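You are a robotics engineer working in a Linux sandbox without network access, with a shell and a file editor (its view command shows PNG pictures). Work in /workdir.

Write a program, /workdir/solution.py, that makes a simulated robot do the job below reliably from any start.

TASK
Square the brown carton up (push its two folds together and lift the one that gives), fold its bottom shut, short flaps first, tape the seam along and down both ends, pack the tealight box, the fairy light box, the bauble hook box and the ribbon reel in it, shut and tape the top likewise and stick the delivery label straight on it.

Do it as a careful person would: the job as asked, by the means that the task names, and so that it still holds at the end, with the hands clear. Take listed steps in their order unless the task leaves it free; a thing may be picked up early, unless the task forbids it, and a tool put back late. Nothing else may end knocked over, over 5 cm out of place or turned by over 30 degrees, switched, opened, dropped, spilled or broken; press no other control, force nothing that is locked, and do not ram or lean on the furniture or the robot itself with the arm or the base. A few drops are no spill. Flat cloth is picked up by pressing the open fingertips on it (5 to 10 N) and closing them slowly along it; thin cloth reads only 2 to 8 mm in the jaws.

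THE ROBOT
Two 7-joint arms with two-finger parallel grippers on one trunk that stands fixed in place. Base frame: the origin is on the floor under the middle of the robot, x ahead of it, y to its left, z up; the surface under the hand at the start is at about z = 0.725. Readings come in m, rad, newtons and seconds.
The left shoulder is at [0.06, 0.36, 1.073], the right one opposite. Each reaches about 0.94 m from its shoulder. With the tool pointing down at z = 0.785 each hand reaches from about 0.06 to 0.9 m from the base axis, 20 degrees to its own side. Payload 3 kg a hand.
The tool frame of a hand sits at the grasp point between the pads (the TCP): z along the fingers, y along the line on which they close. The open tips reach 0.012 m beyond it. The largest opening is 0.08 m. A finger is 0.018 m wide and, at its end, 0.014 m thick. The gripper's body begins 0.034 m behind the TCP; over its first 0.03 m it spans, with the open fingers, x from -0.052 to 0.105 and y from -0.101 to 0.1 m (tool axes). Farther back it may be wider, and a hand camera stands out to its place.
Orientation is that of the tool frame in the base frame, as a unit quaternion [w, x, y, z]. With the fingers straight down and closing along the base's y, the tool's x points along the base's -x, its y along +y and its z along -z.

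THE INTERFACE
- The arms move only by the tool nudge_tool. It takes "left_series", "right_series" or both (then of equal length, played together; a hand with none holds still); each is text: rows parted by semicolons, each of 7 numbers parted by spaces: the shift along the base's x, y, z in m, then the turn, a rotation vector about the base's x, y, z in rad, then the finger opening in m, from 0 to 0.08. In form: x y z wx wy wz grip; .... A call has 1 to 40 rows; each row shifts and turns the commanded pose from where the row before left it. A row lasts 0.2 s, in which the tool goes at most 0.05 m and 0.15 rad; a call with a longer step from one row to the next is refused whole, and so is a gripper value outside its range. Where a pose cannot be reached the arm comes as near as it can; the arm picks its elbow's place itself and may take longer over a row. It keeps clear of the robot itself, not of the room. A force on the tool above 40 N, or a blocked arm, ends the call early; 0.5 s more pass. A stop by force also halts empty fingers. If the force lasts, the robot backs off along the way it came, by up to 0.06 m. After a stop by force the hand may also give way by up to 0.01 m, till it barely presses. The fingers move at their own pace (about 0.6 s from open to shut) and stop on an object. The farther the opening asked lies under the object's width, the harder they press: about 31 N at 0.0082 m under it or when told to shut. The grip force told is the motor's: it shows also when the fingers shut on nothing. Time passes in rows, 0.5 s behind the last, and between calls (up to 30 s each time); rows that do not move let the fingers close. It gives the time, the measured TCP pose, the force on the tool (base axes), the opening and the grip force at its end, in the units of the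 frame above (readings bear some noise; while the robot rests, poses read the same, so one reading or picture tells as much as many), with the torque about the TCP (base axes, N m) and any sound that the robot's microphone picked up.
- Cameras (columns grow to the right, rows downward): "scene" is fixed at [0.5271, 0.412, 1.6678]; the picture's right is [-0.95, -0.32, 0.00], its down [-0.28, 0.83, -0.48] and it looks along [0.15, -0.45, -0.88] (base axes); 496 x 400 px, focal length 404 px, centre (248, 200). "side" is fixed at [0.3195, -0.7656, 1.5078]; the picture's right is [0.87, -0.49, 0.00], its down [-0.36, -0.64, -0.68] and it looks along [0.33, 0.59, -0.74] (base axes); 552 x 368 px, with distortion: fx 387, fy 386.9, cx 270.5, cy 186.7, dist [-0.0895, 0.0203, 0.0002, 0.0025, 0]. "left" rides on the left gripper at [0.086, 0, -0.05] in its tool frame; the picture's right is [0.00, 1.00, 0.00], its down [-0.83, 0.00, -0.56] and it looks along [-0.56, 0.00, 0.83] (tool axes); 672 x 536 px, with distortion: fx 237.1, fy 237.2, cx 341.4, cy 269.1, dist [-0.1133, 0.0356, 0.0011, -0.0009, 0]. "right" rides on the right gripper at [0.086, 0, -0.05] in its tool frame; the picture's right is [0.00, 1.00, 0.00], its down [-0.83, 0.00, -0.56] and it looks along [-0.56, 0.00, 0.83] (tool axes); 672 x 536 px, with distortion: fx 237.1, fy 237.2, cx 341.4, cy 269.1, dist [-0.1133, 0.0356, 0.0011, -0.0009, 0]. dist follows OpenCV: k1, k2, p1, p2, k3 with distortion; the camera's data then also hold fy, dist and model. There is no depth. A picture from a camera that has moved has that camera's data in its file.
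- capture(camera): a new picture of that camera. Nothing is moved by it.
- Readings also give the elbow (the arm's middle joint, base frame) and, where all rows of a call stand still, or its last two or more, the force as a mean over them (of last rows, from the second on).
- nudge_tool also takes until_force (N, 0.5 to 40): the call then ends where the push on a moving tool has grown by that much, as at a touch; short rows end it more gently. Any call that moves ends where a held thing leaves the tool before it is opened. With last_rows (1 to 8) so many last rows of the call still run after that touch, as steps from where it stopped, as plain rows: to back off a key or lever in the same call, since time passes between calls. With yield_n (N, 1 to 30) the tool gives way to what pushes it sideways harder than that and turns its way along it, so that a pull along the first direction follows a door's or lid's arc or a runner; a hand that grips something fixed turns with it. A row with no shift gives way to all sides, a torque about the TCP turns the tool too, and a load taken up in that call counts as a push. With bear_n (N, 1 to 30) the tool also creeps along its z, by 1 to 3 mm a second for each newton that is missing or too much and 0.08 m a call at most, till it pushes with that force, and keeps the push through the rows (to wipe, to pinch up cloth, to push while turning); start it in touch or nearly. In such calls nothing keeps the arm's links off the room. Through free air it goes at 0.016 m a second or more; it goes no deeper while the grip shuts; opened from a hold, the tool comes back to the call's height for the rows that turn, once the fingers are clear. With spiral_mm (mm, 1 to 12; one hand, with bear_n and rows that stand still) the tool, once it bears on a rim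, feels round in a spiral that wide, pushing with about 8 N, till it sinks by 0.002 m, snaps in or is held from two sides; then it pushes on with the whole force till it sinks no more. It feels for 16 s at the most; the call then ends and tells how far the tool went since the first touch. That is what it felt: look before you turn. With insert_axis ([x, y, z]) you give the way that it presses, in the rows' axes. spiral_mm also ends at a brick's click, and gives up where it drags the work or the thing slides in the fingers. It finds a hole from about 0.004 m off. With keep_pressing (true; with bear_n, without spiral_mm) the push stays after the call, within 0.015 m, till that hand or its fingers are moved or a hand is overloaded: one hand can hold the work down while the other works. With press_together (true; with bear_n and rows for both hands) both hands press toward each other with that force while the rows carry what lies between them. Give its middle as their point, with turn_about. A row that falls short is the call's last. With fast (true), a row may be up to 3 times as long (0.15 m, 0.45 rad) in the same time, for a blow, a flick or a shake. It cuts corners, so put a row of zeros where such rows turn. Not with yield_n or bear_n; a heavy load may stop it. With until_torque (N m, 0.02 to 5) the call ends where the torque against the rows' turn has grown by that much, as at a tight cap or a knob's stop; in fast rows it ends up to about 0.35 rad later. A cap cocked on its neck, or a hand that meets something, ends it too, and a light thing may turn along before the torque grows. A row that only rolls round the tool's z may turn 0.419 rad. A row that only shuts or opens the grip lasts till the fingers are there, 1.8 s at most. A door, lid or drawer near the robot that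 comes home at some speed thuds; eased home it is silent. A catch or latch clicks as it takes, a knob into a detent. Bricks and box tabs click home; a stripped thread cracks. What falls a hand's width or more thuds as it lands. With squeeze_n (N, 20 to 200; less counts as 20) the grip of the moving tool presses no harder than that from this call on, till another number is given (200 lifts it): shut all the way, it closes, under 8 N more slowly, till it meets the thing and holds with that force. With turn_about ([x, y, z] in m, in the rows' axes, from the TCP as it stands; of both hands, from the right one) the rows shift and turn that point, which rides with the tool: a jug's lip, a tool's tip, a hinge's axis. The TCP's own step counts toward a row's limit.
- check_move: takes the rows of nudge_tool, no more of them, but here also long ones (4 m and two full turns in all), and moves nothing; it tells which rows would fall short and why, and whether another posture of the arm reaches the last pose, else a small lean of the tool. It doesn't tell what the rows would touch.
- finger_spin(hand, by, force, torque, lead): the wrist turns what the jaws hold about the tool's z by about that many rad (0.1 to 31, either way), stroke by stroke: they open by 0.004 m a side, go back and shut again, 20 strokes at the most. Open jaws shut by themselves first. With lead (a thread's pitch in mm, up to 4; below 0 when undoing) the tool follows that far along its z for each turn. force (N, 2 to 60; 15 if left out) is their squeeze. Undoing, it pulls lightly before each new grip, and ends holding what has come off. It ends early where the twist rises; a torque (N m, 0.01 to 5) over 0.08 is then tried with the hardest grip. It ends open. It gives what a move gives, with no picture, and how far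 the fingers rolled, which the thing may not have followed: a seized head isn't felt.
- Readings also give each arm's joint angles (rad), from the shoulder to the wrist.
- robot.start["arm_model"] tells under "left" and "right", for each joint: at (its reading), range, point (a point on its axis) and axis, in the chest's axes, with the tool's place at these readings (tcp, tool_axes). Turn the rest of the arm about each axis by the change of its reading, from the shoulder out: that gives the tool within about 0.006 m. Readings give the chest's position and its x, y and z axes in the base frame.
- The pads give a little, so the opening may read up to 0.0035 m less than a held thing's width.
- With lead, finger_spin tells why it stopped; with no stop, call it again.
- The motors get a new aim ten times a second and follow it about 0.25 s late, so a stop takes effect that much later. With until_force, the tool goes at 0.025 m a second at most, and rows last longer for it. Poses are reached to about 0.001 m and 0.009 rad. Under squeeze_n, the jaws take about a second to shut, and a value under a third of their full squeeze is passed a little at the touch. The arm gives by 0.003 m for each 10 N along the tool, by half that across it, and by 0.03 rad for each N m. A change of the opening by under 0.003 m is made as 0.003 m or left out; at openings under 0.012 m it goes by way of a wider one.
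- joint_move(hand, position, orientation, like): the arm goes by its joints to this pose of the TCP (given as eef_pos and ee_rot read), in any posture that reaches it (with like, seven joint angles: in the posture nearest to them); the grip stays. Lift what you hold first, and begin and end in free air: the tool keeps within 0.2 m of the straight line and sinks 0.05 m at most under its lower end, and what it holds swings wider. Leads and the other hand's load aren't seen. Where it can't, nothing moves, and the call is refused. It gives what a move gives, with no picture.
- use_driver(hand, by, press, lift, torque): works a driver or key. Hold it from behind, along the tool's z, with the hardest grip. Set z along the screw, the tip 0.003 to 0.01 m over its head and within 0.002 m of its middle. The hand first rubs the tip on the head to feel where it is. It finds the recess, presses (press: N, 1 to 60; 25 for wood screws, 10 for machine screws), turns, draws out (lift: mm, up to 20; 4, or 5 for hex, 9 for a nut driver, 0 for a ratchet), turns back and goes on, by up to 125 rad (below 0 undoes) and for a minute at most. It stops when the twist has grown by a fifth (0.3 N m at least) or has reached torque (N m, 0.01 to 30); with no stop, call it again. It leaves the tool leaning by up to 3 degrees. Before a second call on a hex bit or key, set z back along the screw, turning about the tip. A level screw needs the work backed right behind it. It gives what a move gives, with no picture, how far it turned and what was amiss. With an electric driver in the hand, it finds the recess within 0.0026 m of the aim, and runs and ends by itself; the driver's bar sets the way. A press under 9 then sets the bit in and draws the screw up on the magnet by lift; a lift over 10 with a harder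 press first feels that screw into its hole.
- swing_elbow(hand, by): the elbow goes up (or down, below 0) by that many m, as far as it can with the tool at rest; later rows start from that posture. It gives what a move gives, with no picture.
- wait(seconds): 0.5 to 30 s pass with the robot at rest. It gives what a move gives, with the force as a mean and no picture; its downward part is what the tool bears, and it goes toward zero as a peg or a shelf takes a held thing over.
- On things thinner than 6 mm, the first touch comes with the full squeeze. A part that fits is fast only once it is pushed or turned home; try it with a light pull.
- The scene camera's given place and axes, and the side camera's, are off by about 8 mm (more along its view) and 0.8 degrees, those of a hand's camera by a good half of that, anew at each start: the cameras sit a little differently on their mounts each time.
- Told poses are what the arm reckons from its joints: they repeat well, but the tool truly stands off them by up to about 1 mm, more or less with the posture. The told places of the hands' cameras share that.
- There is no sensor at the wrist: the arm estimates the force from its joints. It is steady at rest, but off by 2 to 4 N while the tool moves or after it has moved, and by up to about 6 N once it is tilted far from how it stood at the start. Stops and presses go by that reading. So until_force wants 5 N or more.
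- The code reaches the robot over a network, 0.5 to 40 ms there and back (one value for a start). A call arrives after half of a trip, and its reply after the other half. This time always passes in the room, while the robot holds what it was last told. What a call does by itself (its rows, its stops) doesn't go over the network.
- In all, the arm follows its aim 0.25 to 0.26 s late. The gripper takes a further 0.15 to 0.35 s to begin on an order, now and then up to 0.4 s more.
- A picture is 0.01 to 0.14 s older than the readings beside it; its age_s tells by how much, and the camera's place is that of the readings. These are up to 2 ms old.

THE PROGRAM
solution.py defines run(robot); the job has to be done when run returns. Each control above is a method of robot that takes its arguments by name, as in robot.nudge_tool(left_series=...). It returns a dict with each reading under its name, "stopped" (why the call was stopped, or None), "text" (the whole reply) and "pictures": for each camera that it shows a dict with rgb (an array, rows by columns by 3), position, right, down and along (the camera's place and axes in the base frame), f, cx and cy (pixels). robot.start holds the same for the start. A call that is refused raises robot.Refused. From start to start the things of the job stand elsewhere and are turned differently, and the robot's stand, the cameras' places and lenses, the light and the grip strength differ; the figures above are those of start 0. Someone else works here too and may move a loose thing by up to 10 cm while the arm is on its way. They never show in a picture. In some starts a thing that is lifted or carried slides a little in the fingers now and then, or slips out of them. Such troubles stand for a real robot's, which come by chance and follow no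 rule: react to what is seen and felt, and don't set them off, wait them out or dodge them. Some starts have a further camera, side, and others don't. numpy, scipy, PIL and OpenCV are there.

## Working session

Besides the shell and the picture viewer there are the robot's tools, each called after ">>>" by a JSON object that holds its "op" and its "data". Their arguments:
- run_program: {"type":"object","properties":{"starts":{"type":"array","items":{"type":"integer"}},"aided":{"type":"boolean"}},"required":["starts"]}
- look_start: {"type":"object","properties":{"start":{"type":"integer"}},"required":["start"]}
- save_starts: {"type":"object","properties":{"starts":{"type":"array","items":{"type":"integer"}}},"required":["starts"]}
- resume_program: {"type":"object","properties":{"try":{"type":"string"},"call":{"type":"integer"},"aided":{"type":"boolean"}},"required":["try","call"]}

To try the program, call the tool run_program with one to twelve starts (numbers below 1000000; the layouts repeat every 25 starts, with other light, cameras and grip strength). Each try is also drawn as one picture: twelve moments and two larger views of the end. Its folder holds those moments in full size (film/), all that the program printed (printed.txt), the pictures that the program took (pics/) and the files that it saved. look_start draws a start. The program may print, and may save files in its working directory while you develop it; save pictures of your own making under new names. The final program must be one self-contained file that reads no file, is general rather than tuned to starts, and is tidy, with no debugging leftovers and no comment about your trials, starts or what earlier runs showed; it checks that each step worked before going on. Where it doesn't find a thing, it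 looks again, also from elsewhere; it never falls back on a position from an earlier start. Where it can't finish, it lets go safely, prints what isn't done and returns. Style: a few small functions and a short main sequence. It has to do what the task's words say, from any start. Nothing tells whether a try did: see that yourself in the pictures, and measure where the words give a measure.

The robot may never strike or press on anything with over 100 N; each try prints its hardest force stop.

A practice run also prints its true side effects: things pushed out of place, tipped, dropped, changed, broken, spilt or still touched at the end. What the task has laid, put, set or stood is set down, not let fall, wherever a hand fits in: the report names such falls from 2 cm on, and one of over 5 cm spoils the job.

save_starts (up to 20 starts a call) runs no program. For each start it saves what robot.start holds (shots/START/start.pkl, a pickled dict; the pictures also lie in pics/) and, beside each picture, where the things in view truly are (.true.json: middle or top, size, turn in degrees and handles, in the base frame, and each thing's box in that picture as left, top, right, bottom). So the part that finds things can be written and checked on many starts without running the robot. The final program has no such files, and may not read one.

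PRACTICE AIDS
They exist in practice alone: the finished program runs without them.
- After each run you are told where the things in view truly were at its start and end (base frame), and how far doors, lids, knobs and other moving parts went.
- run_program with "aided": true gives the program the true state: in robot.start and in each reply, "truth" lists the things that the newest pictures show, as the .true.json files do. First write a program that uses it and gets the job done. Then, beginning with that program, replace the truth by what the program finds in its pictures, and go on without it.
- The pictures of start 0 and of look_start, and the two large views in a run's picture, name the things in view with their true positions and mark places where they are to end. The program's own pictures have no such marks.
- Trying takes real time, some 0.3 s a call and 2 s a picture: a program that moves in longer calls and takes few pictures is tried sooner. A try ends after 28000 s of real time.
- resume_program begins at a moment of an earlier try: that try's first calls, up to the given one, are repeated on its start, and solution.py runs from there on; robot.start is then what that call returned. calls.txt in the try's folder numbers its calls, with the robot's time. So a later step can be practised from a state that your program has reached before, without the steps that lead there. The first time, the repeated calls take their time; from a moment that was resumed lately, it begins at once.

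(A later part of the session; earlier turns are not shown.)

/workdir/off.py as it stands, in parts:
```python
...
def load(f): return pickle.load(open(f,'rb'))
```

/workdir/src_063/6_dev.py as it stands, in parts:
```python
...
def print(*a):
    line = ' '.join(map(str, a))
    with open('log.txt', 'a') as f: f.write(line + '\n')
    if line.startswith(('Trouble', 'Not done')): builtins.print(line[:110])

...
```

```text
truly, at the start (base frame, m): brown carton middle [0.701, -0.12, 0.727], turned -90.0 degrees; tealight box middle [0.596, 0.233, 0.743], turned -2.0 degrees; brown carton inside top [0.656, -0.12, 0.803], turned -90.0 degrees; fairy light box middle [0.793, 0.208, 0.745], turned -32.0 degrees; bauble hook box middle [0.687, 0.152, 0.737], turned -144.0 degrees; ribbon reel middle [0.883, -0.035, 0.74], turned -20.0 degrees; delivery label middle [0.801, -0.645, 0.8], turned -90.0 degrees; brown carton right bottom flap middle [0.616, -0.305, 0.729], turned to -0.0 degrees (shut 90.0, open 0.0); brown carton back bottom flap middle [0.612, -0.27, 0.736], turned to 0.0 degrees (shut 90.0, open 0.0); brown carton right wall middle [0.701, -0.305, 0.729], turned to 2.0 degrees (shut 90.0, open 0.0); brown carton back wall middle [0.701, -0.27, 0.736], turned to 178.0 degrees (shut 90.0, open 0.0); red tape gun middle [0.725, -0.483, 0.754], turned 5.0 degrees; brown carton right top flap middle [0.786, -0.305, 0.729], turned to -0.0 degrees (shut 90.0, open 0.0); brown carton back top flap middle [0.79, -0.27, 0.736], turned to 0.0 degrees (shut 90.0, open 0.0); brown carton left bottom flap middle [0.616, -0.085, 0.733], turned to 0.0 degrees (shut 90.0, open 0.0); brown carton front bottom flap middle [0.612, -0.12, 0.727], turned to 0.0 degrees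 (shut 90.0, open 0.0)
truly, at the end (base frame, m): brown carton middle [0.647, -0.056, 0.777], turned -8.0 degrees; tealight box middle [0.666, -0.137, 0.749], turned 77.0 degrees; brown carton inside top [0.636, -0.132, 0.733], turned -8.0 degrees; fairy light box middle [0.607, -0.133, 0.751], turned 87.0 degrees; bauble hook box middle [0.646, -0.097, 0.781], turned -97.0 degrees; ribbon reel middle [0.636, -0.166, 0.784], turned 62.0 degrees; delivery label middle [0.801, -0.645, 0.8], turned -90.0 degrees; red tape gun middle [0.726, -0.484, 0.754], turned 5.0 degrees; brown carton front top flap middle [0.641, -0.094, 0.828], turned to 90.3 degrees (shut 90.0, open 0.0); brown carton right top flap middle [0.71, -0.143, 0.824], turned to 90.0 degrees (shut 90.0, open 0.0); brown carton back top flap middle [0.633, -0.171, 0.828], turned to 90.1 degrees (shut 90.0, open 0.0); brown carton left top flap middle [0.564, -0.122, 0.824], turned to 90.0 degrees (shut 90.0, open 0.0); brown carton right wall middle [0.748, -0.148, 0.777], turned to 89.1 degrees (shut 90.0, open 0.0); label feeder middle [0.827, -0.645, 0.762], turned -90.0 degrees; brown carton left wall middle [0.526, -0.117, 0.777], turned to 89.1 degrees (shut 90.0, open 0.0); brown carton back wall middle [0.627, -0.209, 0.777], turned to 90.9 degrees (shut 90.0, open 0.0)
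truly, parts that move: brown carton right bottom flap turns from 90 (shut) to 0 (open) degrees: -0 at the start, -0 to 104.3 on the way, 89.7 at the end; brown carton back bottom flap turns from 90 (shut) to 0 (open) degrees: 0 at the start, -99.6 to 90.3 on the way, 90 at the end; brown carton right wall turns from 90 (shut) to 0 (open) degrees: 2 at the start, 2 to 135 on the way, 89.1 at the end; brown carton back wall turns from 90 (shut) to 0 (open) degrees: 178 at the start, 45 to 178 on the way, 90.9 at the end; brown carton right top flap turns from 90 (shut) to 0 (open) degrees: -0 at the start, -85.1 to 108.7 on the way, 90 at the end; brown carton back top flap turns from 90 (shut) to 0 (open) degrees: 0 at the start, -98.8 to 90.3 on the way, 90.1 at the end; brown carton left bottom flap turns from 90 (shut) to 0 (open) degrees: 0 at the start, 0 to 104.3 on the way, 89.7 at the end; brown carton front bottom flap turns from 90 (shut) to 0 (open) degrees: 0 at the start, -98.8 to 90.3 on the way, 90 at the end
Trouble: right hand out of reach, approached as far as the arm can: row 2 (row 2: joint 5, 6 at its end (1 is 
Trouble: right hand out of reach, approached as far as the arm can: row 1 (row 1: joint 5, 6 at its end (1 is 
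Trouble: right hand out of reach, approached as far as the arm can: row 1 (row 1: joint 5, 6 at its end (1 is 
Trouble: right hand out of reach, approached as far as the arm can: row 1 (row 1: joint 5, 6 at its end (1 is 
Trouble: right hand out of reach, approached as far as the arm can: row 1 (row 1: joint 5, 6 at its end (1 is 
Trouble: right hand out of reach, approached as far as the arm can: row 1 (row 1: joint 5, 6 at its end (1 is 
Not done tape the top

start 160: the program ran to its end; ended at 832 s after 398 calls; force stops 0; side effects: none; picture: runs/063_start160/film.png
truly, at the start (base frame, m): brown carton middle [0.701, -0.12, 0.727], turned -90.0 degrees; tealight box middle [0.582, 0.083, 0.743], turned -46.0 degrees; brown carton inside top [0.656, -0.12, 0.803], turned -90.0 degrees; fairy light box middle [0.77, 0.295, 0.745], turned 66.0 degrees; bauble hook box middle [0.895, -0.08, 0.737], turned 174.0 degrees; ribbon reel middle [0.888, 0.175, 0.74], turned 135.0 degrees; delivery label middle [0.801, -0.645, 0.8], turned -90.0 degrees; brown carton back bottom flap middle [0.612, -0.27, 0.736], turned to 0.0 degrees (shut 90.0, open 0.0); brown carton back wall middle [0.701, -0.27, 0.736], turned to 178.0 degrees (shut 90.0, open 0.0); brown carton front bottom flap middle [0.612, -0.12, 0.727], turned to 0.0 degrees (shut 90.0, open 0.0); brown carton left bottom flap middle [0.616, -0.085, 0.733], turned to 0.0 degrees (shut 90.0, open 0.0); brown carton left wall middle [0.701, -0.085, 0.733], turned to 2.0 degrees (shut 90.0, open 0.0); brown carton back top flap middle [0.79, -0.27, 0.736], turned to 0.0 degrees (shut 90.0, open 0.0); red tape gun middle [0.725, -0.483, 0.754], turned 5.0 degrees; brown carton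 left top flap middle [0.786, -0.085, 0.733], turned to 0.0 degrees (shut 90.0, open 0.0); brown carton front top flap middle [0.79, -0.12, 0.727], turned to 0.0 degrees (shut 90.0, open 0.0)
truly, at the end (base frame, m): brown carton middle [0.647, -0.06, 0.777], turned -7.0 degrees; tealight box middle [0.666, -0.139, 0.749], turned 78.0 degrees; brown carton inside top [0.637, -0.136, 0.733], turned -7.0 degrees; fairy light box middle [0.605, -0.136, 0.752], turned 88.0 degrees; bauble hook box middle [0.645, -0.101, 0.781], turned -97.0 degrees; ribbon reel middle [0.635, -0.169, 0.784], turned 57.0 degrees; delivery label middle [0.628, -0.106, 0.83], turned -98.0 degrees; red tape gun middle [0.727, -0.481, 0.754], turned 5.0 degrees; label feeder middle [0.827, -0.645, 0.762], turned -90.0 degrees; brown carton back top flap middle [0.632, -0.174, 0.828], turned to 90.1 degrees (shut 90.0, open 0.0); brown carton back wall middle [0.627, -0.212, 0.777], turned to 90.1 degrees (shut 90.0, open 0.0); wooden gift tray middle [0.706, 0.64, 0.74], turned -90.0 degrees; brown carton right top flap middle [0.71, -0.146, 0.824], turned to 89.9 degrees (shut 90.0, open 0.0); brown carton left top flap middle [0.564, -0.126, 0.824], turned to 89.9 degrees (shut 90.0, open 0.0)
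truly, parts that move: brown carton back bottom flap turns from 90 (shut) to 0 (open) degrees: 0 at the start, -99.3 to 90.3 on the way, 90 at the end; brown carton back wall turns from 90 (shut) to 0 (open) degrees: 178 at the start, 45 to 178 on the way, 90.1 at the end; brown carton front bottom flap turns from 90 (shut) to 0 (open) degrees: 0 at the start, -99.7 to 90.3 on the way, 90 at the end; brown carton left bottom flap turns from 90 (shut) to 0 (open) degrees: 0 at the start, 0 to 104.4 on the way, 89.7 at the end; brown carton left wall turns from 90 (shut) to 0 (open) degrees: 2 at the start, 2 to 135 on the way, 89.9 at the end; brown carton back top flap turns from 90 (shut) to 0 (open) degrees: 0 at the start, -100 to 90.3 on the way, 90.1 at the end; brown carton left top flap turns from 90 (shut) to 0 (open) degrees: 0 at the start, -83.4 to 103.4 on the way, 89.9 at the end; brown carton front top flap turns from 90 (shut) to 0 (open) degrees: 0 at the start, -98.1 to 90.3 on the way, 90.2 at the end

start 161: the program ran to its end; ended at 879 s after 422 calls; force stops 0; side effects: none; picture: runs/063_start161/film.png
truly, at the start (base frame, m): brown carton middle [0.701, -0.07, 0.727], turned -90.0 degrees; tealight box middle [0.601, 0.147, 0.743], turned -17.0 degrees; brown carton inside top [0.656, -0.07, 0.803], turned -90.0 degrees; fairy light box middle [0.682, 0.303, 0.745], turned -131.0 degrees; bauble hook box middle [0.743, 0.112, 0.737], turned 51.0 degrees; ribbon reel middle [0.895, 0.112, 0.74], turned 29.0 degrees; delivery label middle [0.801, -0.595, 0.8], turned -90.0 degrees; brown carton back bottom flap middle [0.612, -0.22, 0.736], turned to 0.0 degrees (shut 90.0, open 0.0); red tape gun middle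 [0.725, -0.433, 0.754], turned 5.0 degrees; brown carton back wall middle [0.701, -0.22, 0.736], turned to 178.0 degrees (shut 90.0, open 0.0); brown carton back top flap middle [0.79, -0.22, 0.736], turned to 0.0 degrees (shut 90.0, open 0.0); brown carton left bottom flap middle [0.616, -0.035, 0.733], turned to 0.0 degrees (shut 90.0, open 0.0); brown carton front bottom flap middle [0.612, -0.07, 0.727], turned to 0.0 degrees (shut 90.0, open 0.0); brown carton left wall middle [0.701, -0.035, 0.733], turned to 2.0 degrees (shut 90.0, open 0.0); label feeder middle [0.827, -0.595, 0.762], turned -90.0 degrees; brown carton left top flap middle [0.786, -0.035, 0.733], turned to 0.0 degrees (shut 90.0, open 0.0)
truly, at the end (base frame, m): brown carton middle [0.651, -0.06, 0.777], turned -8.0 degrees; tealight box middle [0.668, -0.142, 0.749], turned 79.0 degrees; brown carton inside top [0.641, -0.136, 0.733], turned -8.0 degrees; fairy light box middle [0.608, -0.138, 0.752], turned 85.0 degrees; bauble hook box middle [0.648, -0.101, 0.781], turned 82.0 degrees; ribbon reel middle [0.638, -0.171, 0.784], turned 111.0 degrees; delivery label middle [0.626, -0.104, 0.83], turned -99.0 degrees; red tape gun middle [0.726, -0.433, 0.754], turned 5.0 degrees; label feeder middle [0.827, -0.595, 0.762], turned -90.0 degrees; brown carton back top flap middle [0.635, -0.175, 0.828], turned to 90.1 degrees (shut 90.0, open 0.0); brown carton back wall middle [0.63, -0.213, 0.777], turned to 90.1 degrees (shut 90.0, open 0.0); brown carton right top flap middle [0.714, -0.147, 0.824], turned to 89.9 degrees (shut 90.0, open 0.0); wooden gift tray middle [0.706, 0.69, 0.74], turned -90.0 degrees; brown carton left top flap middle [0.568, -0.126, 0.824], turned to 89.9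 degrees (shut 90.0, open 0.0)
truly, parts that move: brown carton back bottom flap turns from 90 (shut) to 0 (open) degrees: 0 at the start, -100 to 90.3 on the way, 90 at the end; brown carton back wall turns from 90 (shut) to 0 (open) degrees: 178 at the start, 45 to 178 on the way, 90.1 at the end; brown carton back top flap turns from 90 (shut) to 0 (open) degrees: 0 at the start, -98.8 to 90.3 on the way, 90.1 at the end; brown carton left bottom flap turns from 90 (shut) to 0 (open) degrees: 0 at the start, 0 to 105.4 on the way, 89.7 at the end; brown carton front bottom flap turns from 90 (shut) to 0 (open) degrees: 0 at the start, -99.5 to 90.3 on the way, 90 at the end; brown carton left wall turns from 90 (shut) to 0 (open) degrees: 2 at the start, 2 to 135 on the way, 89.9 at the end; brown carton left top flap turns from 90 (shut) to 0 (open) degrees: 0 at the start, -84.6 to 102.4 on the way, 89.9 at the end; brown carton right bottom flap turns from 90 (shut) to 0 (open) degrees: -0 at the start, -0 to 104.3 on the way, 89.7 at the end
Trouble: the bauble hook box is not where it was

start 162: the program ran to its end; ended at 579 s after 273 calls; force stops 0; side effects: none; picture: runs/063_start162/film.png
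truly, at the start (base frame, m): brown carton middle [0.659, -0.015, 0.727], turned -83.0 degrees; tealight box middle [0.611, 0.287, 0.743], turned -156.0 degrees; brown carton inside top [0.615, -0.021, 0.803], turned -83.0 degrees; fairy light box middle [0.831, 0.151, 0.745], turned -121.0 degrees; bauble hook box middle [0.858, -0.053, 0.737], turned -133.0 degrees; ribbon reel middle [0.763, 0.268, 0.74], turned -65.0 degrees; delivery label middle [0.752, -0.592, 0.8], turned -97.0 degrees; brown carton back bottom flap middle [0.588, -0.175, 0.736], turned to 0.0 degrees (shut 90.0, open 0.0); brown carton right bottom flap middle [0.596, -0.209, 0.729], turned to -0.0 degrees (shut 90.0, open 0.0); brown carton back wall middle [0.676, -0.164, 0.736], turned to 178.0 degrees (shut 90.0, open 0.0); brown carton right wall middle [0.68, -0.199, 0.729], turned to 2.0 degrees (shut 90.0, open 0.0); brown carton left bottom flap middle [0.571, 0.01, 0.733], turned to 0.0 degrees (shut 90.0, open 0.0); brown carton left wall middle [0.655, 0.019, 0.733], turned to 2.0 degrees (shut 90.0, open 0.0); brown carton back top flap middle [0.765, -0.154, 0.736], turned to 0.0 degrees (shut 90.0, open 0.0); brown carton front bottom flap middle [0.571, -0.026, 0.727], turned to 0.0 degrees (shut 90.0, open 0.0); red tape gun middle [0.734, -0.41, 0.754], turned 9.0 degrees
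truly, at the end (base frame, m): brown carton middle [0.334, -0.129, 0.062], turned -13.0 degrees; tealight box middle [0.611, 0.287, 0.743], turned -156.0 degrees; brown carton inside top [0.318, -0.201, 0.012], turned -13.0 degrees; fairy light box middle [0.62, 0.181, 0.745], turned 172.0 degrees; bauble hook box middle [0.72, 0.18, 0.737], turned -166.0 degrees; ribbon reel middle [0.763, 0.268, 0.74], turned -65.0 degrees; delivery label middle [0.752, -0.592, 0.8], turned -97.0 degrees; red tape gun middle [0.74, -0.408, 0.754], turned 10.0 degrees; label feeder middle [0.778, -0.595, 0.762], turned -97.0 degrees
truly, parts that move: brown carton back bottom flap turns from 90 (shut) to 0 (open) degrees: 0 at the start, -99.4 to 90.3 on the way, 90.3 at the end; brown carton right bottom flap turns from 90 (shut) to 0 (open) degrees: -0 at the start, -0 to 104.1 on the way, 90 at the end; brown carton back wall turns from 90 (shut) to 0 (open) degrees: 178 at the start, 45 to 178 on the way, 92.6 at the end; brown carton right wall turns from 90 (shut) to 0 (open) degrees: 2 at the start, 2 to 135 on the way, 87.4 at the end; brown carton left bottom flap turns from 90 (shut) to 0 (open) degrees: 0 at the start, 0 to 105.8 on the way, 90 at the end; brown carton left wall turns from 90 (shut) to 0 (open) degrees: 2 at the start, 2 to 135 on the way, 87.4 at the end; brown carton back top flap turns from 90 (shut) to 0 (open) degrees: 0 at the start, 0 to 2.5 on the way, 2.5 at the end; brown carton front bottom flap turns from 90 (shut) to 0 (open) degrees: 0 at the start, -98.5 to 90.3 on the way, 90.3 at the end
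Trouble: the tape does not cover the seam and both ends
Trouble: right hand out of reach, approached as far as the arm can: row 12 (row 12: the arm would meet the rob
Trouble: right hand out of reach, approached as far as the arm can: row 2 (row 2: joint 5, 6 at its end (1 is 
Trouble: right hand out of reach, approached as far as the arm can: row 1 (row 1: joint 5, 6 at its end (1 is 
Trouble: right hand out of reach, approached as far as the arm can: row 1 (row 1: joint 5, 6 at its end (1 is 
Trouble: right hand out of reach, approached as far as the arm can: row 1 (row 1: joint 5, 6 at its end (1 is 
Not done tape the bottom

start 163: the program ran to its end; ended at 825 s after 411 calls; force stops 0; side effects: none; picture: runs/063_start163/film.png
truly, at the start (base frame, m): brown carton middle [0.694, -0.109, 0.727], turned -83.0 degrees; tealight box middle [0.687, 0.232, 0.743], turned 125.0 degrees; brown carton inside top [0.65, -0.115, 0.803], turned -83.0 degrees; fairy light box middle [0.91, 0.271, 0.745], turned -13.0 degrees; bauble hook box middle [0.677, 0.098, 0.737], turned 146.0 degrees; ribbon reel middle [0.841, 0.064, 0.74], turned -133.0 degrees; delivery label middle [0.876, -0.604, 0.8], turned -108.0 degrees; brown carton back bottom flap middle [0.624, -0.269, 0.736], turned to 0.0 degrees (shut 90.0, open 0.0); brown carton back wall middle [0.713, -0.258, 0.736], turned to 178.0 degrees (shut 90.0, open 0.0); brown carton right wall middle [0.717, -0.293, 0.729], turned to 2.0 degrees (shut 90.0, open 0.0); brown carton front bottom flap middle [0.606, -0.12, 0.727], turned to 0.0 degrees (shut 90.0, open 0.0); brown carton left wall middle [0.69, -0.075, 0.733], turned to 2.0 degrees (shut 90.0, open 0.0); red tape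 gun middle [0.762, -0.438, 0.754], turned 3.0 degrees; brown carton left bottom flap middle [0.606, -0.085, 0.733], turned to 0.0 degrees (shut 90.0, open 0.0); brown carton back top flap middle [0.801, -0.247, 0.736], turned to 0.0 degrees (shut 90.0, open 0.0); brown carton left top flap middle [0.774, -0.064, 0.733], turned to 0.0 degrees (shut 90.0, open 0.0)
truly, at the end (base frame, m): brown carton middle [0.648, -0.059, 0.777], turned -7.0 degrees; brown carton inside top [0.638, -0.135, 0.733], turned -7.0 degrees; fairy light box middle [0.606, -0.134, 0.752], turned 88.0 degrees; ribbon reel middle [0.635, -0.17, 0.784], turned -50.0 degrees; delivery label middle [0.622, -0.105, 0.83], turned -98.0 degrees; red tape gun middle [0.764, -0.437, 0.754], turned 3.0 degrees; brown carton back top flap middle [0.634, -0.174, 0.828], turned to 90.1 degrees (shut 90.0, open 0.0); brown carton back wall middle [0.629, -0.212, 0.777], turned to 90.7 degrees (shut 90.0, open 0.0); label feeder middle [0.901, -0.612, 0.762], turned -108.0 degrees; brown carton right top flap middle [0.711, -0.145, 0.824], turned to 89.9 degrees (shut 90.0, open 0.0); wooden gift tray middle [0.756, 0.69, 0.74], turned -90.0 degrees; brown carton left top flap middle [0.565, -0.125, 0.824], turned to 89.9 degrees (shut 90.0, open 0.0)
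truly, parts that move: brown carton back bottom flap turns from 90 (shut) to 0 (open) degrees: 0 at the start, -99 to 90.3 on the way, 90 at the end; brown carton back wall turns from 90 (shut) to 0 (open) degrees: 178 at the start, 45 to 178 on the way, 90.7 at the end; brown carton right wall turns from 90 (shut) to 0 (open) degrees: 2 at the start, 2 to 135 on the way, 89.3 at the end; brown carton front bottom flap turns from 90 (shut) to 0 (open) degrees: 0 at the start, -98.5 to 90.3 on the way, 90 at the end; brown carton left wall turns from 90 (shut) to 0 (open) degrees: 2 at the start, 2 to 135 on the way, 89.3 at the end; brown carton left bottom flap turns from 90 (shut) to 0 (open) degrees: 0 at the start, 0 to 104.2 on the way, 89.7 at the end; brown carton back top flap turns from 90 (shut) to 0 (open) degrees: 0 at the start, -99.1 to 90.3 on the way, 90.1 at the end; brown carton left top flap turns from 90 (shut) to 0 (open) degrees: 0 at the start, -85.4 to 103.1 on the way, 89.9 at the end

start 174: the program ran to its end; ended at 844 s after 406 calls; force stops 0; side effects: none; picture: runs/063_start174/film.png
truly, at the start (base frame, m): brown carton middle [0.677, -0.079, 0.727], turned -80.0 degrees; tealight box middle [0.699, 0.331, 0.743], turned -105.0 degrees; brown carton inside top [0.633, -0.087, 0.803], turned -80.0 degrees; fairy light box middle [0.841, 0.04, 0.745], turned -63.0 degrees; bauble hook box middle [0.806, 0.34, 0.737], turned -67.0 degrees; ribbon reel middle [0.788, 0.194, 0.74], turned -11.0 degrees; delivery label middle [0.821, -0.603, 0.8], turned -95.0 degrees; brown carton back bottom flap middle [0.615, -0.242, 0.736], turned to 0.0 degrees (shut 90.0, open 0.0); brown carton front bottom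 flap middle [0.589, -0.095, 0.727], turned to 0.0 degrees (shut 90.0, open 0.0); brown carton left bottom flap middle [0.587, -0.059, 0.733], turned to 0.0 degrees (shut 90.0, open 0.0); brown carton back wall middle [0.703, -0.227, 0.736], turned to 178.0 degrees (shut 90.0, open 0.0); brown carton left wall middle [0.67, -0.045, 0.733], turned to 2.0 degrees (shut 90.0, open 0.0); brown carton back top flap middle [0.79, -0.211, 0.736], turned to 0.0 degrees (shut 90.0, open 0.0); brown carton front top flap middle [0.764, -0.064, 0.727], turned to 0.0 degrees (shut 90.0, open 0.0); brown carton left top flap middle [0.754, -0.03, 0.733], turned to 0.0 degrees (shut 90.0, open 0.0)
truly, at the end (base frame, m): brown carton middle [0.659, -0.058, 0.777], turned -12.0 degrees; tealight box middle [0.673, -0.138, 0.749], turned -106.0 degrees; brown carton inside top [0.643, -0.133, 0.733], turned -12.0 degrees; fairy light box middle [0.614, -0.133, 0.752], turned 82.0 degrees; bauble hook box middle [0.655, -0.104, 0.781], turned 79.0 degrees; ribbon reel middle [0.641, -0.167, 0.784], turned -13.0 degrees; delivery label middle [0.631, -0.101, 0.83], turned -102.0 degrees; label feeder middle [0.846, -0.605, 0.762], turned -95.0 degrees; red tape gun middle [0.842, -0.401, 0.754], turned 3.0 degrees; brown carton back top flap middle [0.64, -0.173, 0.828], turned to 90.1 degrees (shut 90.0, open 0.0); brown carton back wall middle [0.632, -0.21, 0.777], turned to 92.4 degrees (shut 90.0, open 0.0); brown carton right top flap middle [0.717, -0.151, 0.824], turned to 89.9 degrees (shut 90.0, open 0.0); wooden gift tray middle [0.756, 0.69, 0.74], turned -90.0 degrees
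truly, parts that move: brown carton back bottom flap turns from 90 (shut) to 0 (open) degrees: 0 at the start, -98.9 to 90.3 on the way, 90 at the end; brown carton front bottom flap turns from 90 (shut) to 0 (open) degrees: 0 at the start, -99.4 to 90.3 on the way, 90 at the end; brown carton left bottom flap turns from 90 (shut) to 0 (open) degrees: 0 at the start, 0 to 103.5 on the way, 89.7 at the end; brown carton back wall turns from 90 (shut) to 0 (open) degrees: 178 at the start, 45 to 178 on the way, 92.4 at the end; brown carton left wall turns from 90 (shut) to 0 (open) degrees: 2 at the start, 2 to 135 on the way, 87.6 at the end; brown carton back top flap turns from 90 (shut) to 0 (open) degrees: 0 at the start, -99.3 to 90.3 on the way, 90.1 at the end; brown carton front top flap turns from 90 (shut) to 0 (open) degrees: 0 at the start, -99.7 to 90.3 on the way, 90.2 at the end; brown carton left top flap turns from 90 (shut) to 0 (open) degrees: 0 at the start, -85.1 to 103.1 on the way, 89.9 at the end
```

```bash
cd /workdir; for s in 153 159; do echo "#### $s"; grep -v '   sight' runs/063_start$s/log.txt | grep -B12 -A8 -m2 'Trouble' | cut -c1-420; done
```

```text
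#### 153
   pressed [-5.6  3.5 20.7]
   at gun [-1.8  2.3  6.1] (array([ 0.3, -0.1,  1.4]), array([ 0.4,  0.4, -0.3]))
   gun 0.022 34.2 (array([ 0. , -0.2, -0.1]), array([ 0. ,  0.1, -2. ]))
   roll [ 0.116 -0.043 10.     0.004] 31 [ 2.2  2.5 -1.7] -0.59 0.022 (array([ 1.3, -0.6,  0.1]), array([ 5.2, -0.6, -1.3])) 
   roll [ 0.074  0.008 -4.     0.002] 36 [ 1.7  1.7 15. ] 0.04 0.022 (array([ 1. , -0.6,  6. ]), array([2.3, 0.7, 5.8])) heard: rip, rip, rip
   steady [-6.9  2.3 17.5]
   roll [-0.106  0.008 -6.     0.008] 25 [ 3.7  0.7 22.1] -0.08 0.022 (array([ 1.4, -0.5,  6.2]), array([ 4.1, -0.2,  6. ])) heard: rip, rip, rip, rip
   roll [ -0.116  -0.007 -62.      0.004] 21 [-9.8  3.5 -0.5] 1.07 0.0229 (array([-2.6,  0.7, -0.7]), array([-6.1,  2.4, -5.2])) heard: rip
   roll [ -0.112  -0.033 -62.      0.004] 8 [-8.5  4.8  1.1] 1.22 0.0236 (array([-2.1,  0.6, -0.6]), array([-5.7,  2.5, -5.3])) heard: rip
   roll [ -0.122  -0.044 -30.      0.001] 19 [-5.2  3.6  0.4] 0.36 0.0232 (array([0. , 1. , 0.9]), array([-1.5,  1.8,  0.3])) heard: snap
   roll [ -0.158  -0.044 -30.      0.009] 5 [-0.7  3.1 -1.4] 0.14 0.0223 (array([ 1.1,  0.1, -0. ]), array([1.6, 0.1, 0.1])) 
   gun back 0.022 [-1.2  2.9  3.9] (array([0.8, 0.5, 1.4]), array([0.8, 0.6, 2. ])) 
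Trouble: right hand out of reach, approached as far as the arm can: row 3 (row 3: joint 5, 6 at its end (1 is at the shoulder); short by 0.026 m and 0.0 rad)
   ['attempt:1832', 'tape:1306', 'run_tape:1275', 'put_gun_back:1227', 'shift:183', 'move:179', 'require:33'] 720.2
Trouble: right hand out of reach, approached as far as the arm can: row 1 (row 1: joint 5, 6 at its end (1 is at the shoulder); short by 0.026 m and 0.017 rad)
   ['attempt:1827', 'withdraw:1819', 'park:797', 'travel:205', 'move:179', 'require:33'] 728.6
Trouble: right hand out of reach, approached as far as the arm can: row 1 (row 1: joint 5, 6 at its end (1 is at the shoulder); short by 0.026 m and 0.017 rad)
   ['attempt:1827', 'withdraw:1819', 'park:797', 'travel:205', 'move:179', 'require:33'] 735.8
Trouble: right hand out of reach, approached as far as the arm can: row 1 (row 1: joint 5, 6 at its end (1 is at the shoulder); short by 0.031 m and 0.017 rad)
   ['attempt:1827', 'withdraw:1819', 'park:797', 'travel:205', 'move:179', 'require:33'] 739.8
Trouble: right hand out of reach, approached as far as the arm can: row 1 (row 1: joint 5, 6 at its end (1 is at the shoulder); short by 0.022 m and 0.017 rad)
   ['attempt:1827', 'withdraw:1819', 'park:797', 'travel:205', 'move:179', 'require:33'] 743.9
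   untangle left [0.318, 0.559, 0.248, 1.325, 0.3, 1.133, -1.328]
#### 159
   pressed [-4.6  1.7 21.9]
   at gun [0.5 1.9 4.5] (array([-0.7,  0.1,  0.2]), array([-0.7,  0.7, -2.2]))
   gun 0.022 28.5 (array([-0.5,  0.3, -0.7]), array([-0.5,  0.9, -3.1]))
   roll [ 0.116 -0.043 10.     0.004] 31 [ 7.2  1.4 -4.6] -0.62 0.022 (array([ 1.1, -0.6,  0.2]), array([ 6.6, -1.6, -1.8])) heard: rip
   roll [ 0.074  0.008 -4.     0.002] 36 [ 3.8  0.7 13.4] 0.07 0.022 (array([ 0.6, -0.5,  6.1]), array([1.6, 1. , 6. ])) heard: rip, rip, rip, rip
   steady [-7.   2.7 14.9]
   roll [-0.106  0.008 -6.     0.008] 25 [ 4.8  1.4 17.2] -0.15 0.022 (array([ 0.9, -1.3,  6.2]), array([ 3.9, -0.4,  6. ])) heard: rip, rip, rip, rip
   roll [ -0.116  -0.007 -62.      0.004] 21 [-4.4  3.3 -3.8] 1.17 0.0227 (array([-2.3,  0.8, -1.1]), array([-5.2,  3.5, -5. ])) heard: rip
   roll [ -0.112  -0.033 -62.      0.004] 8 [-3.6  2.4 -4.3] 1.03 0.0234 (array([-2.9,  0.4, -1.1]), array([-5.6,  2.6, -4.9])) heard: rip
   roll [ -0.122  -0.044 -30.      0.001] 19 [-0.5  2.  -3.3] 0.44 0.023 (array([-1.3, -0.1, -0. ]), array([-0.5,  0.8,  0.2])) heard: snap
   roll [ -0.158  -0.044 -30.      0.009] 5 [ 1.6  1.5 -4.4] 0.25 0.023 (array([-0.2,  0. , -0.7]), array([ 0.8,  0.3, -0.4])) 
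   gun back 0.022 [ 2.4  1.1 -1.2] (array([-0.4, -1.4, -0.3]), array([-0.3, -0.7, -0.8])) 
Trouble: right hand out of reach, approached as far as the arm can: row 2 (row 2: joint 5, 6 at its end (1 is at the shoulder); short by 0.026 m and 0.017 rad)
   ['attempt:1832', 'tape:1306', 'run_tape:1275', 'put_gun_back:1227', 'shift:183', 'move:179', 'require:33'] 679.4
Trouble: right hand out of reach, approached as far as the arm can: row 1 (row 1: joint 5, 6 at its end (1 is at the shoulder); short by 0.034 m and 0.0 rad)
   ['attempt:1827', 'withdraw:1819', 'park:797', 'travel:205', 'move:179', 'require:33'] 688.2
Trouble: right hand out of reach, approached as far as the arm can: row 1 (row 1: joint 5, 6 at its end (1 is at the shoulder); short by 0.026 m and 0.017 rad)
   ['attempt:1827', 'withdraw:1819', 'park:797', 'travel:205', 'move:179', 'require:33'] 694.9
Trouble: right hand out of reach, approached as far as the arm can: row 1 (row 1: joint 5, 6 at its end (1 is at the shoulder); short by 0.026 m and 0.017 rad)
   ['attempt:1827', 'withdraw:1819', 'park:797', 'travel:205', 'move:179', 'require:33'] 698.8
Trouble: right hand out of reach, approached as far as the arm can: row 1 (row 1: joint 5, 6 at its end (1 is at the shoulder); short by 0.037 m and 0.0 rad)
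   ['attempt:1827', 'withdraw:1819', 'park:797', 'travel:205', 'move:179', 'require:33'] 703.4
Trouble: right hand out of reach, approached as far as the arm can: row 1 (row 1: joint 5, 6 at its end (1 is at the shoulder); short by 0.032 m and 0.0 rad)
```

```bash
cd /workdir && for s in 162 154; do echo "#### $s"; grep -v '   sight' runs/063_start$s/log.txt | awk '/== 4/,0' | grep -v -e swept -e picked -e clasp -e turned -e '   in ' | cut -c1-260 | head -100; done
```

```text
#### 162
== 4 tape the bottom call 116 t=274.6
   pressed [-1.7  1.4 18.6]
   at gun [-0.8  0.   3.8] (array([-1.5, -1.4,  1. ]), array([-1.5, -1.1,  0.3]))
   gun 0.0219 20.4 (array([-0.7, -1.8,  0. ]), array([-0.7, -2.3,  0. ]))
   roll [ 0.116 -0.043 10.     0.004] 31 [ 3.4  0.4 -6.4] -0.7 0.0223 (array([ 0.6, -2.3,  0.3]), array([ 4.3, -2.8, -1.1])) heard: rip
   roll [ 0.074  0.008 -4.     0.002] 36 [ 5.  -0.3  3.5] -0.81 0.0257 (array([ 1.1, -1.8,  3.5]), array([ 6.6, -3.2,  2.9])) heard: rip, rip
   steady [-3.1  1.8 14.8]
   roll [-0.106  0.008 -6.     0.008] 25 [ 1.8 -0.6  6.8] -0.86 0.0309 (array([ 0.4, -1.8,  3.5]), array([ 6.1, -3.3,  3.1])) 
   roll [ -0.116  -0.007 -62.      0.004] 21 [-2.5  0.4  0.2] -0.89 0.024 (array([-0.4, -1.4,  1. ]), array([ 2.4, -2.3,  4.6])) heard: snap
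   roll [ -0.112  -0.033 -62.      0.004] 8 [-0.6  0.8  3.7] -1.05 0.027 (array([-1.1, -1.6,  1. ]), array([ 2.3, -2.7,  5.4])) 
   roll [ -0.122  -0.044 -30.      0.001] 19 [-2.  -0.1  6.2] -1.49 0.0332 (array([-0.1, -1.1,  1.9]), array([ 6.8, -5. ,  4.6])) 
   roll [ -0.158  -0.044 -30.      0.009] 5 [1.9 0.  4.4] -1.3 0.0332 (array([ 0.6, -1.9,  1.9]), array([ 7.2, -5.8,  4.5])) 
   gun back 0.0219 [ 0.5 -0.3  2. ] (array([-0.6, -2.2,  1.9]), array([-0.6, -2.3,  5.6])) 
   taped [0.05 0.   1.  ] [10, 62]
Trouble: the tape does not cover the seam and both ends
   ['attempt:1832', 'tape:1307', 'require:33'] 369.6
   taped [0.05 0.   1.  ] [10, 62]
   poke tape gun 0 [ 0.777 -0.396  9.483] [ -2.  10.   0. 189.]
   dragged [-0.01   0.    -0.007] [4.8 0.6 6.8]
   slide [ 0.552 -0.122 -4.858] [ 0.646 -0.14  -7.   ] [ 0.8 11.8  0.7] [ -1.4 -11.9  -0.6]
   pressed [-3.5  2.  22.4]
   at gun [-0.4 -0.1  3.6] (array([-1.1, -2. ,  0.6]), array([-1.2, -2.8, -0.9]))
   gun 0.0219 21.2 (array([-1.7, -0.9, -0.7]), array([-1.7, -0.7, -2.5]))
   roll [ 0.116 -0.043 10.     0.004] 32 [ 4.9 -0.7 -5.5] -0.77 0.0223 (array([ 0.3, -2. ,  0.6]), array([ 4.5, -2.2, -1. ])) heard: rip
   roll [ 0.074  0.008 -4.     0.002] 36 [ 5.6 -0.1 -1.8] -1.11 0.0262 (array([ 0.8, -2.2,  1.8]), array([ 5.4, -2.3,  1.3])) heard: rip
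   steady [0.3 1.9 0.6]
   roll [-0.106  0.008 -6.     0.008] 25 [ 0.5  0.3 -5.2] 0.0 0.0219 (array([-0.4, -1.3, -0.6]), array([-0.5, -1.6, -0.6])) heard: snapheard: thud
Trouble: right hand out of reach, approached as far as the arm can: row 12 (row 12: the arm would meet the robot's body; short by 0.015 m and 0.07 rad)
   ['attempt:1832', 'tape:1306', 'run_tape:1269', 'roll:1256', 'move:179', 'require:33'] 542.0
   gun back 0.0219 [-0.5  0.5 -3.3] (array([ 0.1, -0.3, -0.2]), array([ 0.1,  0.7, -0.2])) 
Trouble: right hand out of reach, approached as far as the arm can: row 2 (row 2: joint 5, 6 at its end (1 is at the shoulder); short by 0.012 m and 0.017 rad)
   ['attempt:1827', 'withdraw:1818', 'put_gun_back:1227', 'shift:183', 'move:179', 'require:33'] 559.4
Trouble: right hand out of reach, approached as far as the arm can: row 1 (row 1: joint 5, 6 at its end (1 is at the shoulder); short by 0.032 m and 0.0 rad)
   ['attempt:1827', 'withdraw:1819', 'park:797', 'travel:205', 'move:179', 'require:33'] 566.5
Trouble: right hand out of reach, approached as far as the arm can: row 1 (row 1: joint 5, 6 at its end (1 is at the shoulder); short by 0.033 m and 0.017 rad)
   ['attempt:1827', 'withdraw:1819', 'park:797', 'travel:205', 'move:179', 'require:33'] 570.8
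Trouble: right hand out of reach, approached as far as the arm can: row 1 (row 1: joint 5, 6 at its end (1 is at the shoulder); short by 0.025 m and 0.017 rad)
   ['attempt:1827', 'withdraw:1819', 'park:797', 'travel:205', 'move:179', 'require:33'] 574.7
Not done tape the bottom
#### 154
== 4 tape the bottom call 149 t=318.9
   pressed [-5.1  1.  19.5]
   at gun [ 0.4 -1.3  1.7] (array([-0. , -0.2,  1.7]), array([-0. , -0.3,  0.2]))
   gun 0.0221 22.0 (array([-0.9,  0.4, -0.9]), array([-1.1, -0.1, -1.9]))
   roll [ 0.116 -0.043 10.     0.004] 30 [ 4.3 -1.9 -4.8] -0.5 0.0221 (array([ 1.6, -0.8,  0.4]), array([ 5.8, -1.6, -1.2])) heard: rip
   roll [ 0.074  0.008 -4.     0.002] 36 [ 2.7 -1.5 11.7] 0.36 0.0221 (array([-0. , -0.3,  7. ]), array([0.6, 0.8, 7. ])) heard: rip, rip
   steady [-3.4  1.7 15. ]
   roll [-0.106  0.008 -6.     0.008] 25 [ 1.2 -2.3 17.5] 0.16 0.0221 (array([ 0.7, -1. ,  7.3]), array([1.8, 0.6, 7.2])) heard: rip, rip, rip, rip
   roll [ -0.116  -0.007 -62.      0.004] 21 [-4.9 -1.5 -5.4] 0.8 0.0234 (array([-1.1,  0. , -0.7]), array([-4.1,  1.2, -4.6])) 
   roll [ -0.112  -0.033 -62.      0.004] 8 [-3.5 -1.4 -4.5] 0.8 0.0242 (array([-1. ,  0.2, -0.5]), array([-4. ,  1.1, -4.2])) heard: rip
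   roll [ -0.122  -0.044 -30.      0.001] 19 [-3.6 -1.1 -2.9] 0.71 0.0235 (array([-0.8, -0.2,  0.6]), array([-2.7,  0.9, -0.1])) 
   roll [ -0.158  -0.044 -30.      0.009] 5 [ 0.2 -1.9 -5.4] 0.37 0.0227 (array([-0.4, -0.3, -0.6]), array([-0.6, -0.4, -0.7])) 
   gun back 0.0221 [-0.2  0.1 -4. ] (array([-0.5,  0.2, -0.1]), array([-0.7, -0.4,  0.2])) heard: snap
   taped [1. 1. 1.] [59, 64]
== 5 put the tape gun down call 190 t=408.2
== 6 stand the carton upright call 190 t=408.2
== 7 open the top call 215 t=464.0
== 8 pack the tealight box call 234 t=502.7
== 9 pack the fairy light box call 253 t=530.0
== 10 pack the bauble hook box call 272 t=552.5
== 11 pack the ribbon reel call 291 t=577.1
== 12 fold the top shut call 312 t=612.2
   hold [-0.6  0.4  1.4]
   A down [ 1.2 -3.2  7.5]
== 13 tape the top call 339 t=687.0
   pressed [-4.6  4.9 20.3]
   at gun [-2.3 -0.4  1.3] (array([-0.2,  0.8,  0.6]), array([ 0.1,  1.6, -0.2]))
   gun 0.0221 21.5 (array([-0.4,  0. , -0.1]), array([-0.3,  0.1, -1.6]))
   roll [ 0.116 -0.043 10.     0.004] 30 [ 3.6 -1.5 -6.1] -0.53 0.0221 (array([ 1.5, -0.5, -0.1]), array([ 5.5, -1.4, -1.6])) 
   roll [ 0.074  0.008 -4.     0.002] 36 [ 2.6 -2.8 15.2] 0.11 0.0221 (array([0.2, 0.1, 7. ]), array([1.9, 0.1, 6.8])) heard: rip, rip
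   steady [-4.6  2.3 14. ]
   roll [-0.106  0.008 -6.     0.008] 25 [ 3.5 -1.4 19.7] -0.09 0.0221 (array([ 1.1, -0.4,  7.1]), array([3. , 0.6, 7. ])) heard: rip, rip, rip, rip
   roll [ -0.116  -0.007 -62.      0.004] 21 [-3.5 -0.8 -5.4] 0.91 0.0235 (array([-1.3,  0.4, -1.1]), array([-3.8,  0.3, -4.2])) heard: rip
   roll [ -0.112  -0.033 -62.      0.004] 8 [-4.4 -1.9 -4.7] 0.9 0.0243 (array([-0.8,  0.9, -0.8]), array([-3.1,  0.7, -3.6])) 
   roll [ -0.122  -0.044 -30.      0.001] 19 [-4.9 -0.9 -2.5] 0.74 0.0237 (array([-1. ,  0.8,  0.6]), array([-2.3,  0.9,  0.1])) heard: snap
   roll [ -0.158  -0.044 -30.      0.009] 6 [ 0.3 -0.1 -5.5] 0.39 0.0226 (array([ 0.5, -0.2, -0.2]), array([-0.4, -0.7, -0.5])) 
   gun back 0.0221 [ 0.4 -1.3 -1.9] (array([0.9, 0.7, 0.5]), array([0.7, 0.2, 2.5])) 
   taped [1. 1. 0.] [77, 43]
Trouble: the tape does not cover the seam and both ends
   ['attempt:1832', 'tape:1307', 'require:33'] 778.6
   taped [1. 1. 0.] [75, 42]
   pressed [-4.5  5.4 19.3]
   at gun [-1.1 -0.2  1.5] (array([-1.1, -1.1,  1.5]), array([-1.1, -1.2,  0.6]))
   gun 0.0221 22.0 (array([-0.3, -0.9, -0.4]), array([-0.2, -0.8, -1. ]))
   roll [ 0.116 -0.043 10.     0.004] 30 [ 2.8 -1.4 -6.7] -0.59 0.0221 (array([ 0.9, -1.4,  0.1]), array([ 4.8, -1.7, -1.3])) 
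   roll [ 0.074  0.008 -4.     0.002] 36 [ 0.6 -1.3 10.7] 0.25 0.0221 (array([-0.2, -1. ,  5.8]), array([ 0.8, -0.5,  5.7])) heard: rip, rip
   steady [-4.7  2.8 14.6]
   roll [-0.106  0.008 -6.     0.008] 25 [ 1.8 -2.6 16.3] -0.09 0.0221 (array([ 1.4, -1.6,  5.9]), array([ 3.7, -0.5,  5.8])) heard: rip, rip, rip, rip
   roll [ -0.116  -0.007 -62.      0.004] 21 [-4.3 -0.5 -5.6] 0.79 0.0234 (array([-1. , -0.5, -0.9]), array([-3.7, -0.6, -4.3])) 
   roll [ -0.112  -0.033 -62.      0.004] 8 [-4.3 -0.4 -4.7] 0.96 0.0238 (array([-1.2, -0.4, -1.2]), array([-4. , -0.4, -4.6])) 
   roll [ -0.122  -0.044 -30.      0.001] 19 [-4.4 -1.2 -3.8] 0.51 0.0234 (array([-1. , -0.2,  0.4]), array([-1.8, -0.8,  0.1])) 
   roll [ -0.158  -0.044 -30.      0.009] 5 [ 0.1 -1.4 -5.9] 0.26 0.0226 (array([-0.5, -1.4,  0.1]), array([ 0.4, -2.4,  0.4])) 
   gun back 0.0221 [ 0.7 -0.4 -5. ] (array([ 0.2, -1. , -0.2]), array([ 0.2, -0.9,  0.4])) heard: snap
   taped [1. 1. 0.] [76, 41]
Trouble: the tape does not cover the seam and both ends
   ['attempt:1832', 'tape:1307', 'require:33'] 915.3
   taped [1. 1. 0.] [76, 44]
   pressed [-6.7  8.1 21.6]
   at gun [-1.  -0.5  1.9] (array([-0.1,  0.3,  0.7]), array([ 0. ,  0.9, -0.8]))
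   gun 0.0221 22.0 (array([ 0.3,  0.7, -1.5]), array([ 0.4,  1.1, -2.7]))
   roll [ 0.116 -0.043 10.     0.004] 30 [ 3.7 -1.6 -6.2] -0.52 0.0221 (array([ 2.4, -0.4,  0.2]), array([ 6.1, -1.2, -1.2])) 
   roll [ 0.074  0.008 -4.     0.002] 36 [ 1.9 -1.9  9.8] 0.24 0.0221 (array([ 1.1, -0.5,  6.1]), array([ 1.9, -0.5,  6. ])) heard: rip, rip
   steady [-3.4  2.7 14.9]
   roll [-0.106  0.008 -6.     0.008] 25 [ 2.8 -1.9 18.4] 0.03 0.0221 (array([ 3.1, -1.6,  6.4]), array([ 4.6, -0.9,  6.3])) heard: rip, rip, rip, rip
   roll [ -0.116  -0.007 -62.      0.004] 21 [-4.9 -0.8 -4.9] 0.86 0.0234 (array([-0.1,  0. , -0.8]), array([-2.9,  0.3, -4.3])) 
   roll [ -0.112  -0.033 -62.      0.004] 8 [-3.6 -0.8 -6. ] 0.85 0.0238 (array([-0.9,  0.3, -1.5]), array([-3.7,  0.6, -5. ])) heard: rip
   roll [ -0.122  -0.044 -30.      0.001] 19 [-5.1 -1.  -4.1] 0.74 0.0234 (array([-0.3,  0.3, -0.1]), array([-1.3,  0.7, -0.5])) heard: snap
   roll [ -0.158  -0.044 -30.      0.009] 6 [-0.2 -1.9 -5.1] 0.39 0.0227 (array([ 0.9,  0.2, -0.6]), array([ 1.3, -0.2, -0.5])) 
   gun back 0.0221 [-0.1 -0.6 -3.1] (array([ 0.4, -0.1,  0.4]), array([0.5, 0.3, 1.2])) 
   taped [1.  1.  0.5] [80, 55]
Trouble: the tape does not cover the seam and both ends
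   ['attempt:1832', 'tape:1307', 'require:33'] 1053.0
   taped [1.  1.  0.5] [80, 55]
   pressed [-1.8  4.2 16.9]
   at gun [-2.4  0.1  1.3] (array([-0.1, -0. ,  1. ]), array([ 0. ,  0.6, -0.9]))
   gun 0.0221 22.2 (array([ 1.2,  0.2, -0.3]), array([ 1.5,  1.1, -0. ]))
   roll [ 0.116 -0.043 10.     0.004] 30 [ 3.8 -1.  -6.6] -0.38 0.0221 (array([ 2.9, -1. ,  0.8]), array([ 7.7, -0.6, -0.9])) heard: rip
   roll [ 0.074  0.008 -4.     0.002] 36 [ 1.7 -0.8 10.5] 0.23 0.0221 (array([ 1.8, -0.6,  6.8]), array([2.3, 1. , 6.7])) heard: rip, rip
   steady [-4.4  4.  13.8]
   roll [-0.106  0.008 -6.     0.008] 25 [ 3.9 -2.7 17.3] -0.1 0.0221 (array([ 3.3, -1.2,  7.1]), array([ 5.8, -0.2,  6.9])) heard: rip, rip, rip, rip
   roll [ -0.116  -0.007 -62.      0.004] 21 [-4.2 -1.5 -5.8] 0.97 0.0235 (array([-0.5,  0.9, -1.1]), array([-2.5,  2.4, -3.8])) heard: rip
   roll [ -0.112  -0.033 -62.      0.004] 8 [-3.9 -1.  -6.3] 0.89 0.0242 (array([-0.2,  0.2, -1.2]), array([-2.4,  1.3, -4.2])) heard: snap, rip
   roll [ -0.122  -0.044 -30.      0.001] 19 [-5.3 -0.6 -2.9] 0.85 0.0237 (array([0.2, 0.3, 0.4]), array([-0.6,  1.8,  0. ])) heard: snap
   roll [ -0.158  -0.044 -30.      0.009] 6 [ 0.4 -1.2 -6.5] 0.36 0.0229 (array([ 1.5, -0.2, -0.6]), array([ 1.8,  0.4, -0.6])) 
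   gun back 0.0221 [-1.2 -0.1 -5.8] (array([0.8, 0.2, 0.1]), array([ 0.7, -0. ,  0.4])) 
   taped [1. 1. 1.] [80, 80]
== 14 stick the label on call 596 t=1192.4
   slope 33 [  0.87572339  -0.64409937 -14.00188829]
   pinned [ 0.8 -0.4 10.7]
   untangle right [0.967, 0.595, -1.417, 1.866, 0.621, 1.241, -0.649]
   dab [-1.2 -1.4  5.2]
   dab [-1.9 -1.3  5.1]
   dab [-2.2 -1.3  5.1]
   label skew -0.17089194610393577
== 15 put the tape gun back call 640 t=1272.5
== end call 640 t=1272.5
```

```bash
cd /workdir && ls runs/063_start162 runs/063_start162/film | head -150 | tr '\n' ' '; echo; sed -n 128,160p runs/063_start162/calls.txt | cut -c1-200; python3 - <<'P'
import pickle,glob,numpy as np
for s in (153,159,162,160,161):
    for f in sorted(glob.glob(f'/workdir/runs/063_start{s}/look*.pkl')):
        if 'gun' in f or 'withdraw' in f:
            d=pickle.load(open(f,'rb')); print(s,f.split('/')[-1][:34],d['call'],d['readings']['right_joint angles'])
P
```

```text
runs/063_start162: calls.txt film film.png log.txt look001_survey.pkl look002_survey.pkl look003_survey.pkl look004_survey.pkl look005_survey.pkl look006_survey.pkl look007_survey.pkl look008_survey.pkl look009_close_in_approach.pkl look010_close_in_stays.pkl look011_fetch_goods_move_aside.pkl look012_close_in_approach.pkl look013_close_in_stays.pkl look014_fetch_goods_move_aside.pkl look015_open_up_approach.pkl look016_open_up_approach.pkl look017_inspect_carton_approach.pkl look018_inspect_carton_approach.pkl look019_roll_over_approach.pkl look020_roll_over_approach.pkl look021_inspect_carton_approach.pkl look022_inspect_carton_approach.pkl look023_sweep_approach.pkl look024_sweep_approach.pkl look025_sweep_approach.pkl look026_sweep_approach.pkl look027_inspect_carton_approach.pkl look028_inspect_carton_approach.pkl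 look029_fold_long_flaps_approach.pkl look030_fold_long_flaps_approach.pkl look031_inspect_carton_approach.pkl look032_inspect_carton_approach.pkl look033_press_flaps_approach.pkl look034_close_in_approach.pkl look035_close_in_stays.pkl look036_run_tape_put_gun_back.pkl look037_inspect_carton_approach.pkl look038_inspect_carton_approach.pkl look039_inspect_carton_approach.pkl look040_inspect_carton_approach.pkl look041_tape_is_taped.pkl look042_tape_is_taped.pkl look043_tape_is_taped.pkl look044_tape_is_taped.pkl look045_survey.pkl look046_survey.pkl look047_survey.pkl look048_survey.pkl look049_survey.pkl look050_survey.pkl look051_survey.pkl look052_survey.pkl look053_inspect_carton_approach.pkl look054_inspect_carton_approach.pkl look055_tape_is_taped.pkl look056_tape_is_taped.pkl look057_tape_is_taped.pkl look058_tape_is_taped.pkl look059_drag_approach.pkl look060_tidy_up_survey.pkl look061_tidy_up_survey.pkl look062_tidy_up_survey.pkl look063_tidy_up_survey.pkl look064_tidy_up_survey.pkl look065_tidy_up_survey.pkl look066_tidy_up_survey.pkl look067_tidy_up_survey.pkl look068_slide_carton_approach.pkl look069_slide_carton_approach.pkl look070_inspect_carton_approach.pkl look071_inspect_carton_approach.pkl look072_inspect_carton_approach.pkl look073_inspect_carton_approach.pkl look074_press_flaps_approach.pkl look075_close_in_approach.pkl look076_close_in_stays.pkl pics printed.txt solution.py stage00.pkl stage01.pkl stage02.pkl stage03.pkl stage04.pkl  runs/063_start162/film: 00_0s.png 01_36s.png 02_61s.png 03_88s.png 04_114s.png 05_161s.png 06_202s.png 07_254s.png 08_325s.png 09_383s.png 10_474s.png 11_579s.png 
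128 294.7 s nudge_tool
129 296.3 s nudge_tool
130 297.3 s nudge_tool
131 303.9 s nudge_tool
132 311.4 s nudge_tool
133 312.3 s nudge_tool
134 318.0 s nudge_tool
135 319.6 s nudge_tool
136 324.9 s nudge_tool
137 329.5 s nudge_tool
138 331.5 s nudge_tool
139 335.6 s nudge_tool
140 336.9 s nudge_tool
141 341.1 s nudge_tool
142 342.8 s nudge_tool
143 344.5 s nudge_tool
144 345.9 s nudge_tool
145 346.0 s capture
146 347.2 s nudge_tool
147 351.3 s nudge_tool
148 351.3 s capture
149 351.3 s capture
150 353.4 s nudge_tool
151 353.4 s capture
152 353.4 s capture
153 353.8 s capture
154 353.8 s capture
155 357.7 s nudge_tool
156 357.8 s capture
157 361.5 s nudge_tool
158 365.6 s nudge_tool
159 365.6 s capture
160 369.6 s nudge_tool
153 look038_run_tape_put_gun_back.pkl 150 [-2.059, -0.911, 1.902, 2.059, 1.401, 0.808, -1.018]
159 look035_run_tape_put_gun_back.pkl 135 [-0.36, 0.396, 0.136, 2.121, 0.204, 0.302, -0.51]
162 look036_run_tape_put_gun_back.pkl 145 [-0.138, 0.389, 0.03, 2.122, 0.276, 0.298, -0.529]
160 look038_run_tape_put_gun_back.pkl 150 [0.003, 0.41, -0.216, 2.089, 0.525, 0.36, -0.744]
160 look090_run_tape_put_gun_back.pkl 340 [-2.255, -0.972, 1.876, 1.998, 1.457, 0.93, -1.19]
161 look035_run_tape_put_gun_back.pkl 135 [-0.164, 0.374, 0.026, 2.157, 0.264, 0.272, -0.473]
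161 look101_run_tape_put_gun_back.pkl 364 [-2.11, -1.058, 1.808, 2.039, 1.517, 0.97, -1.112]
```

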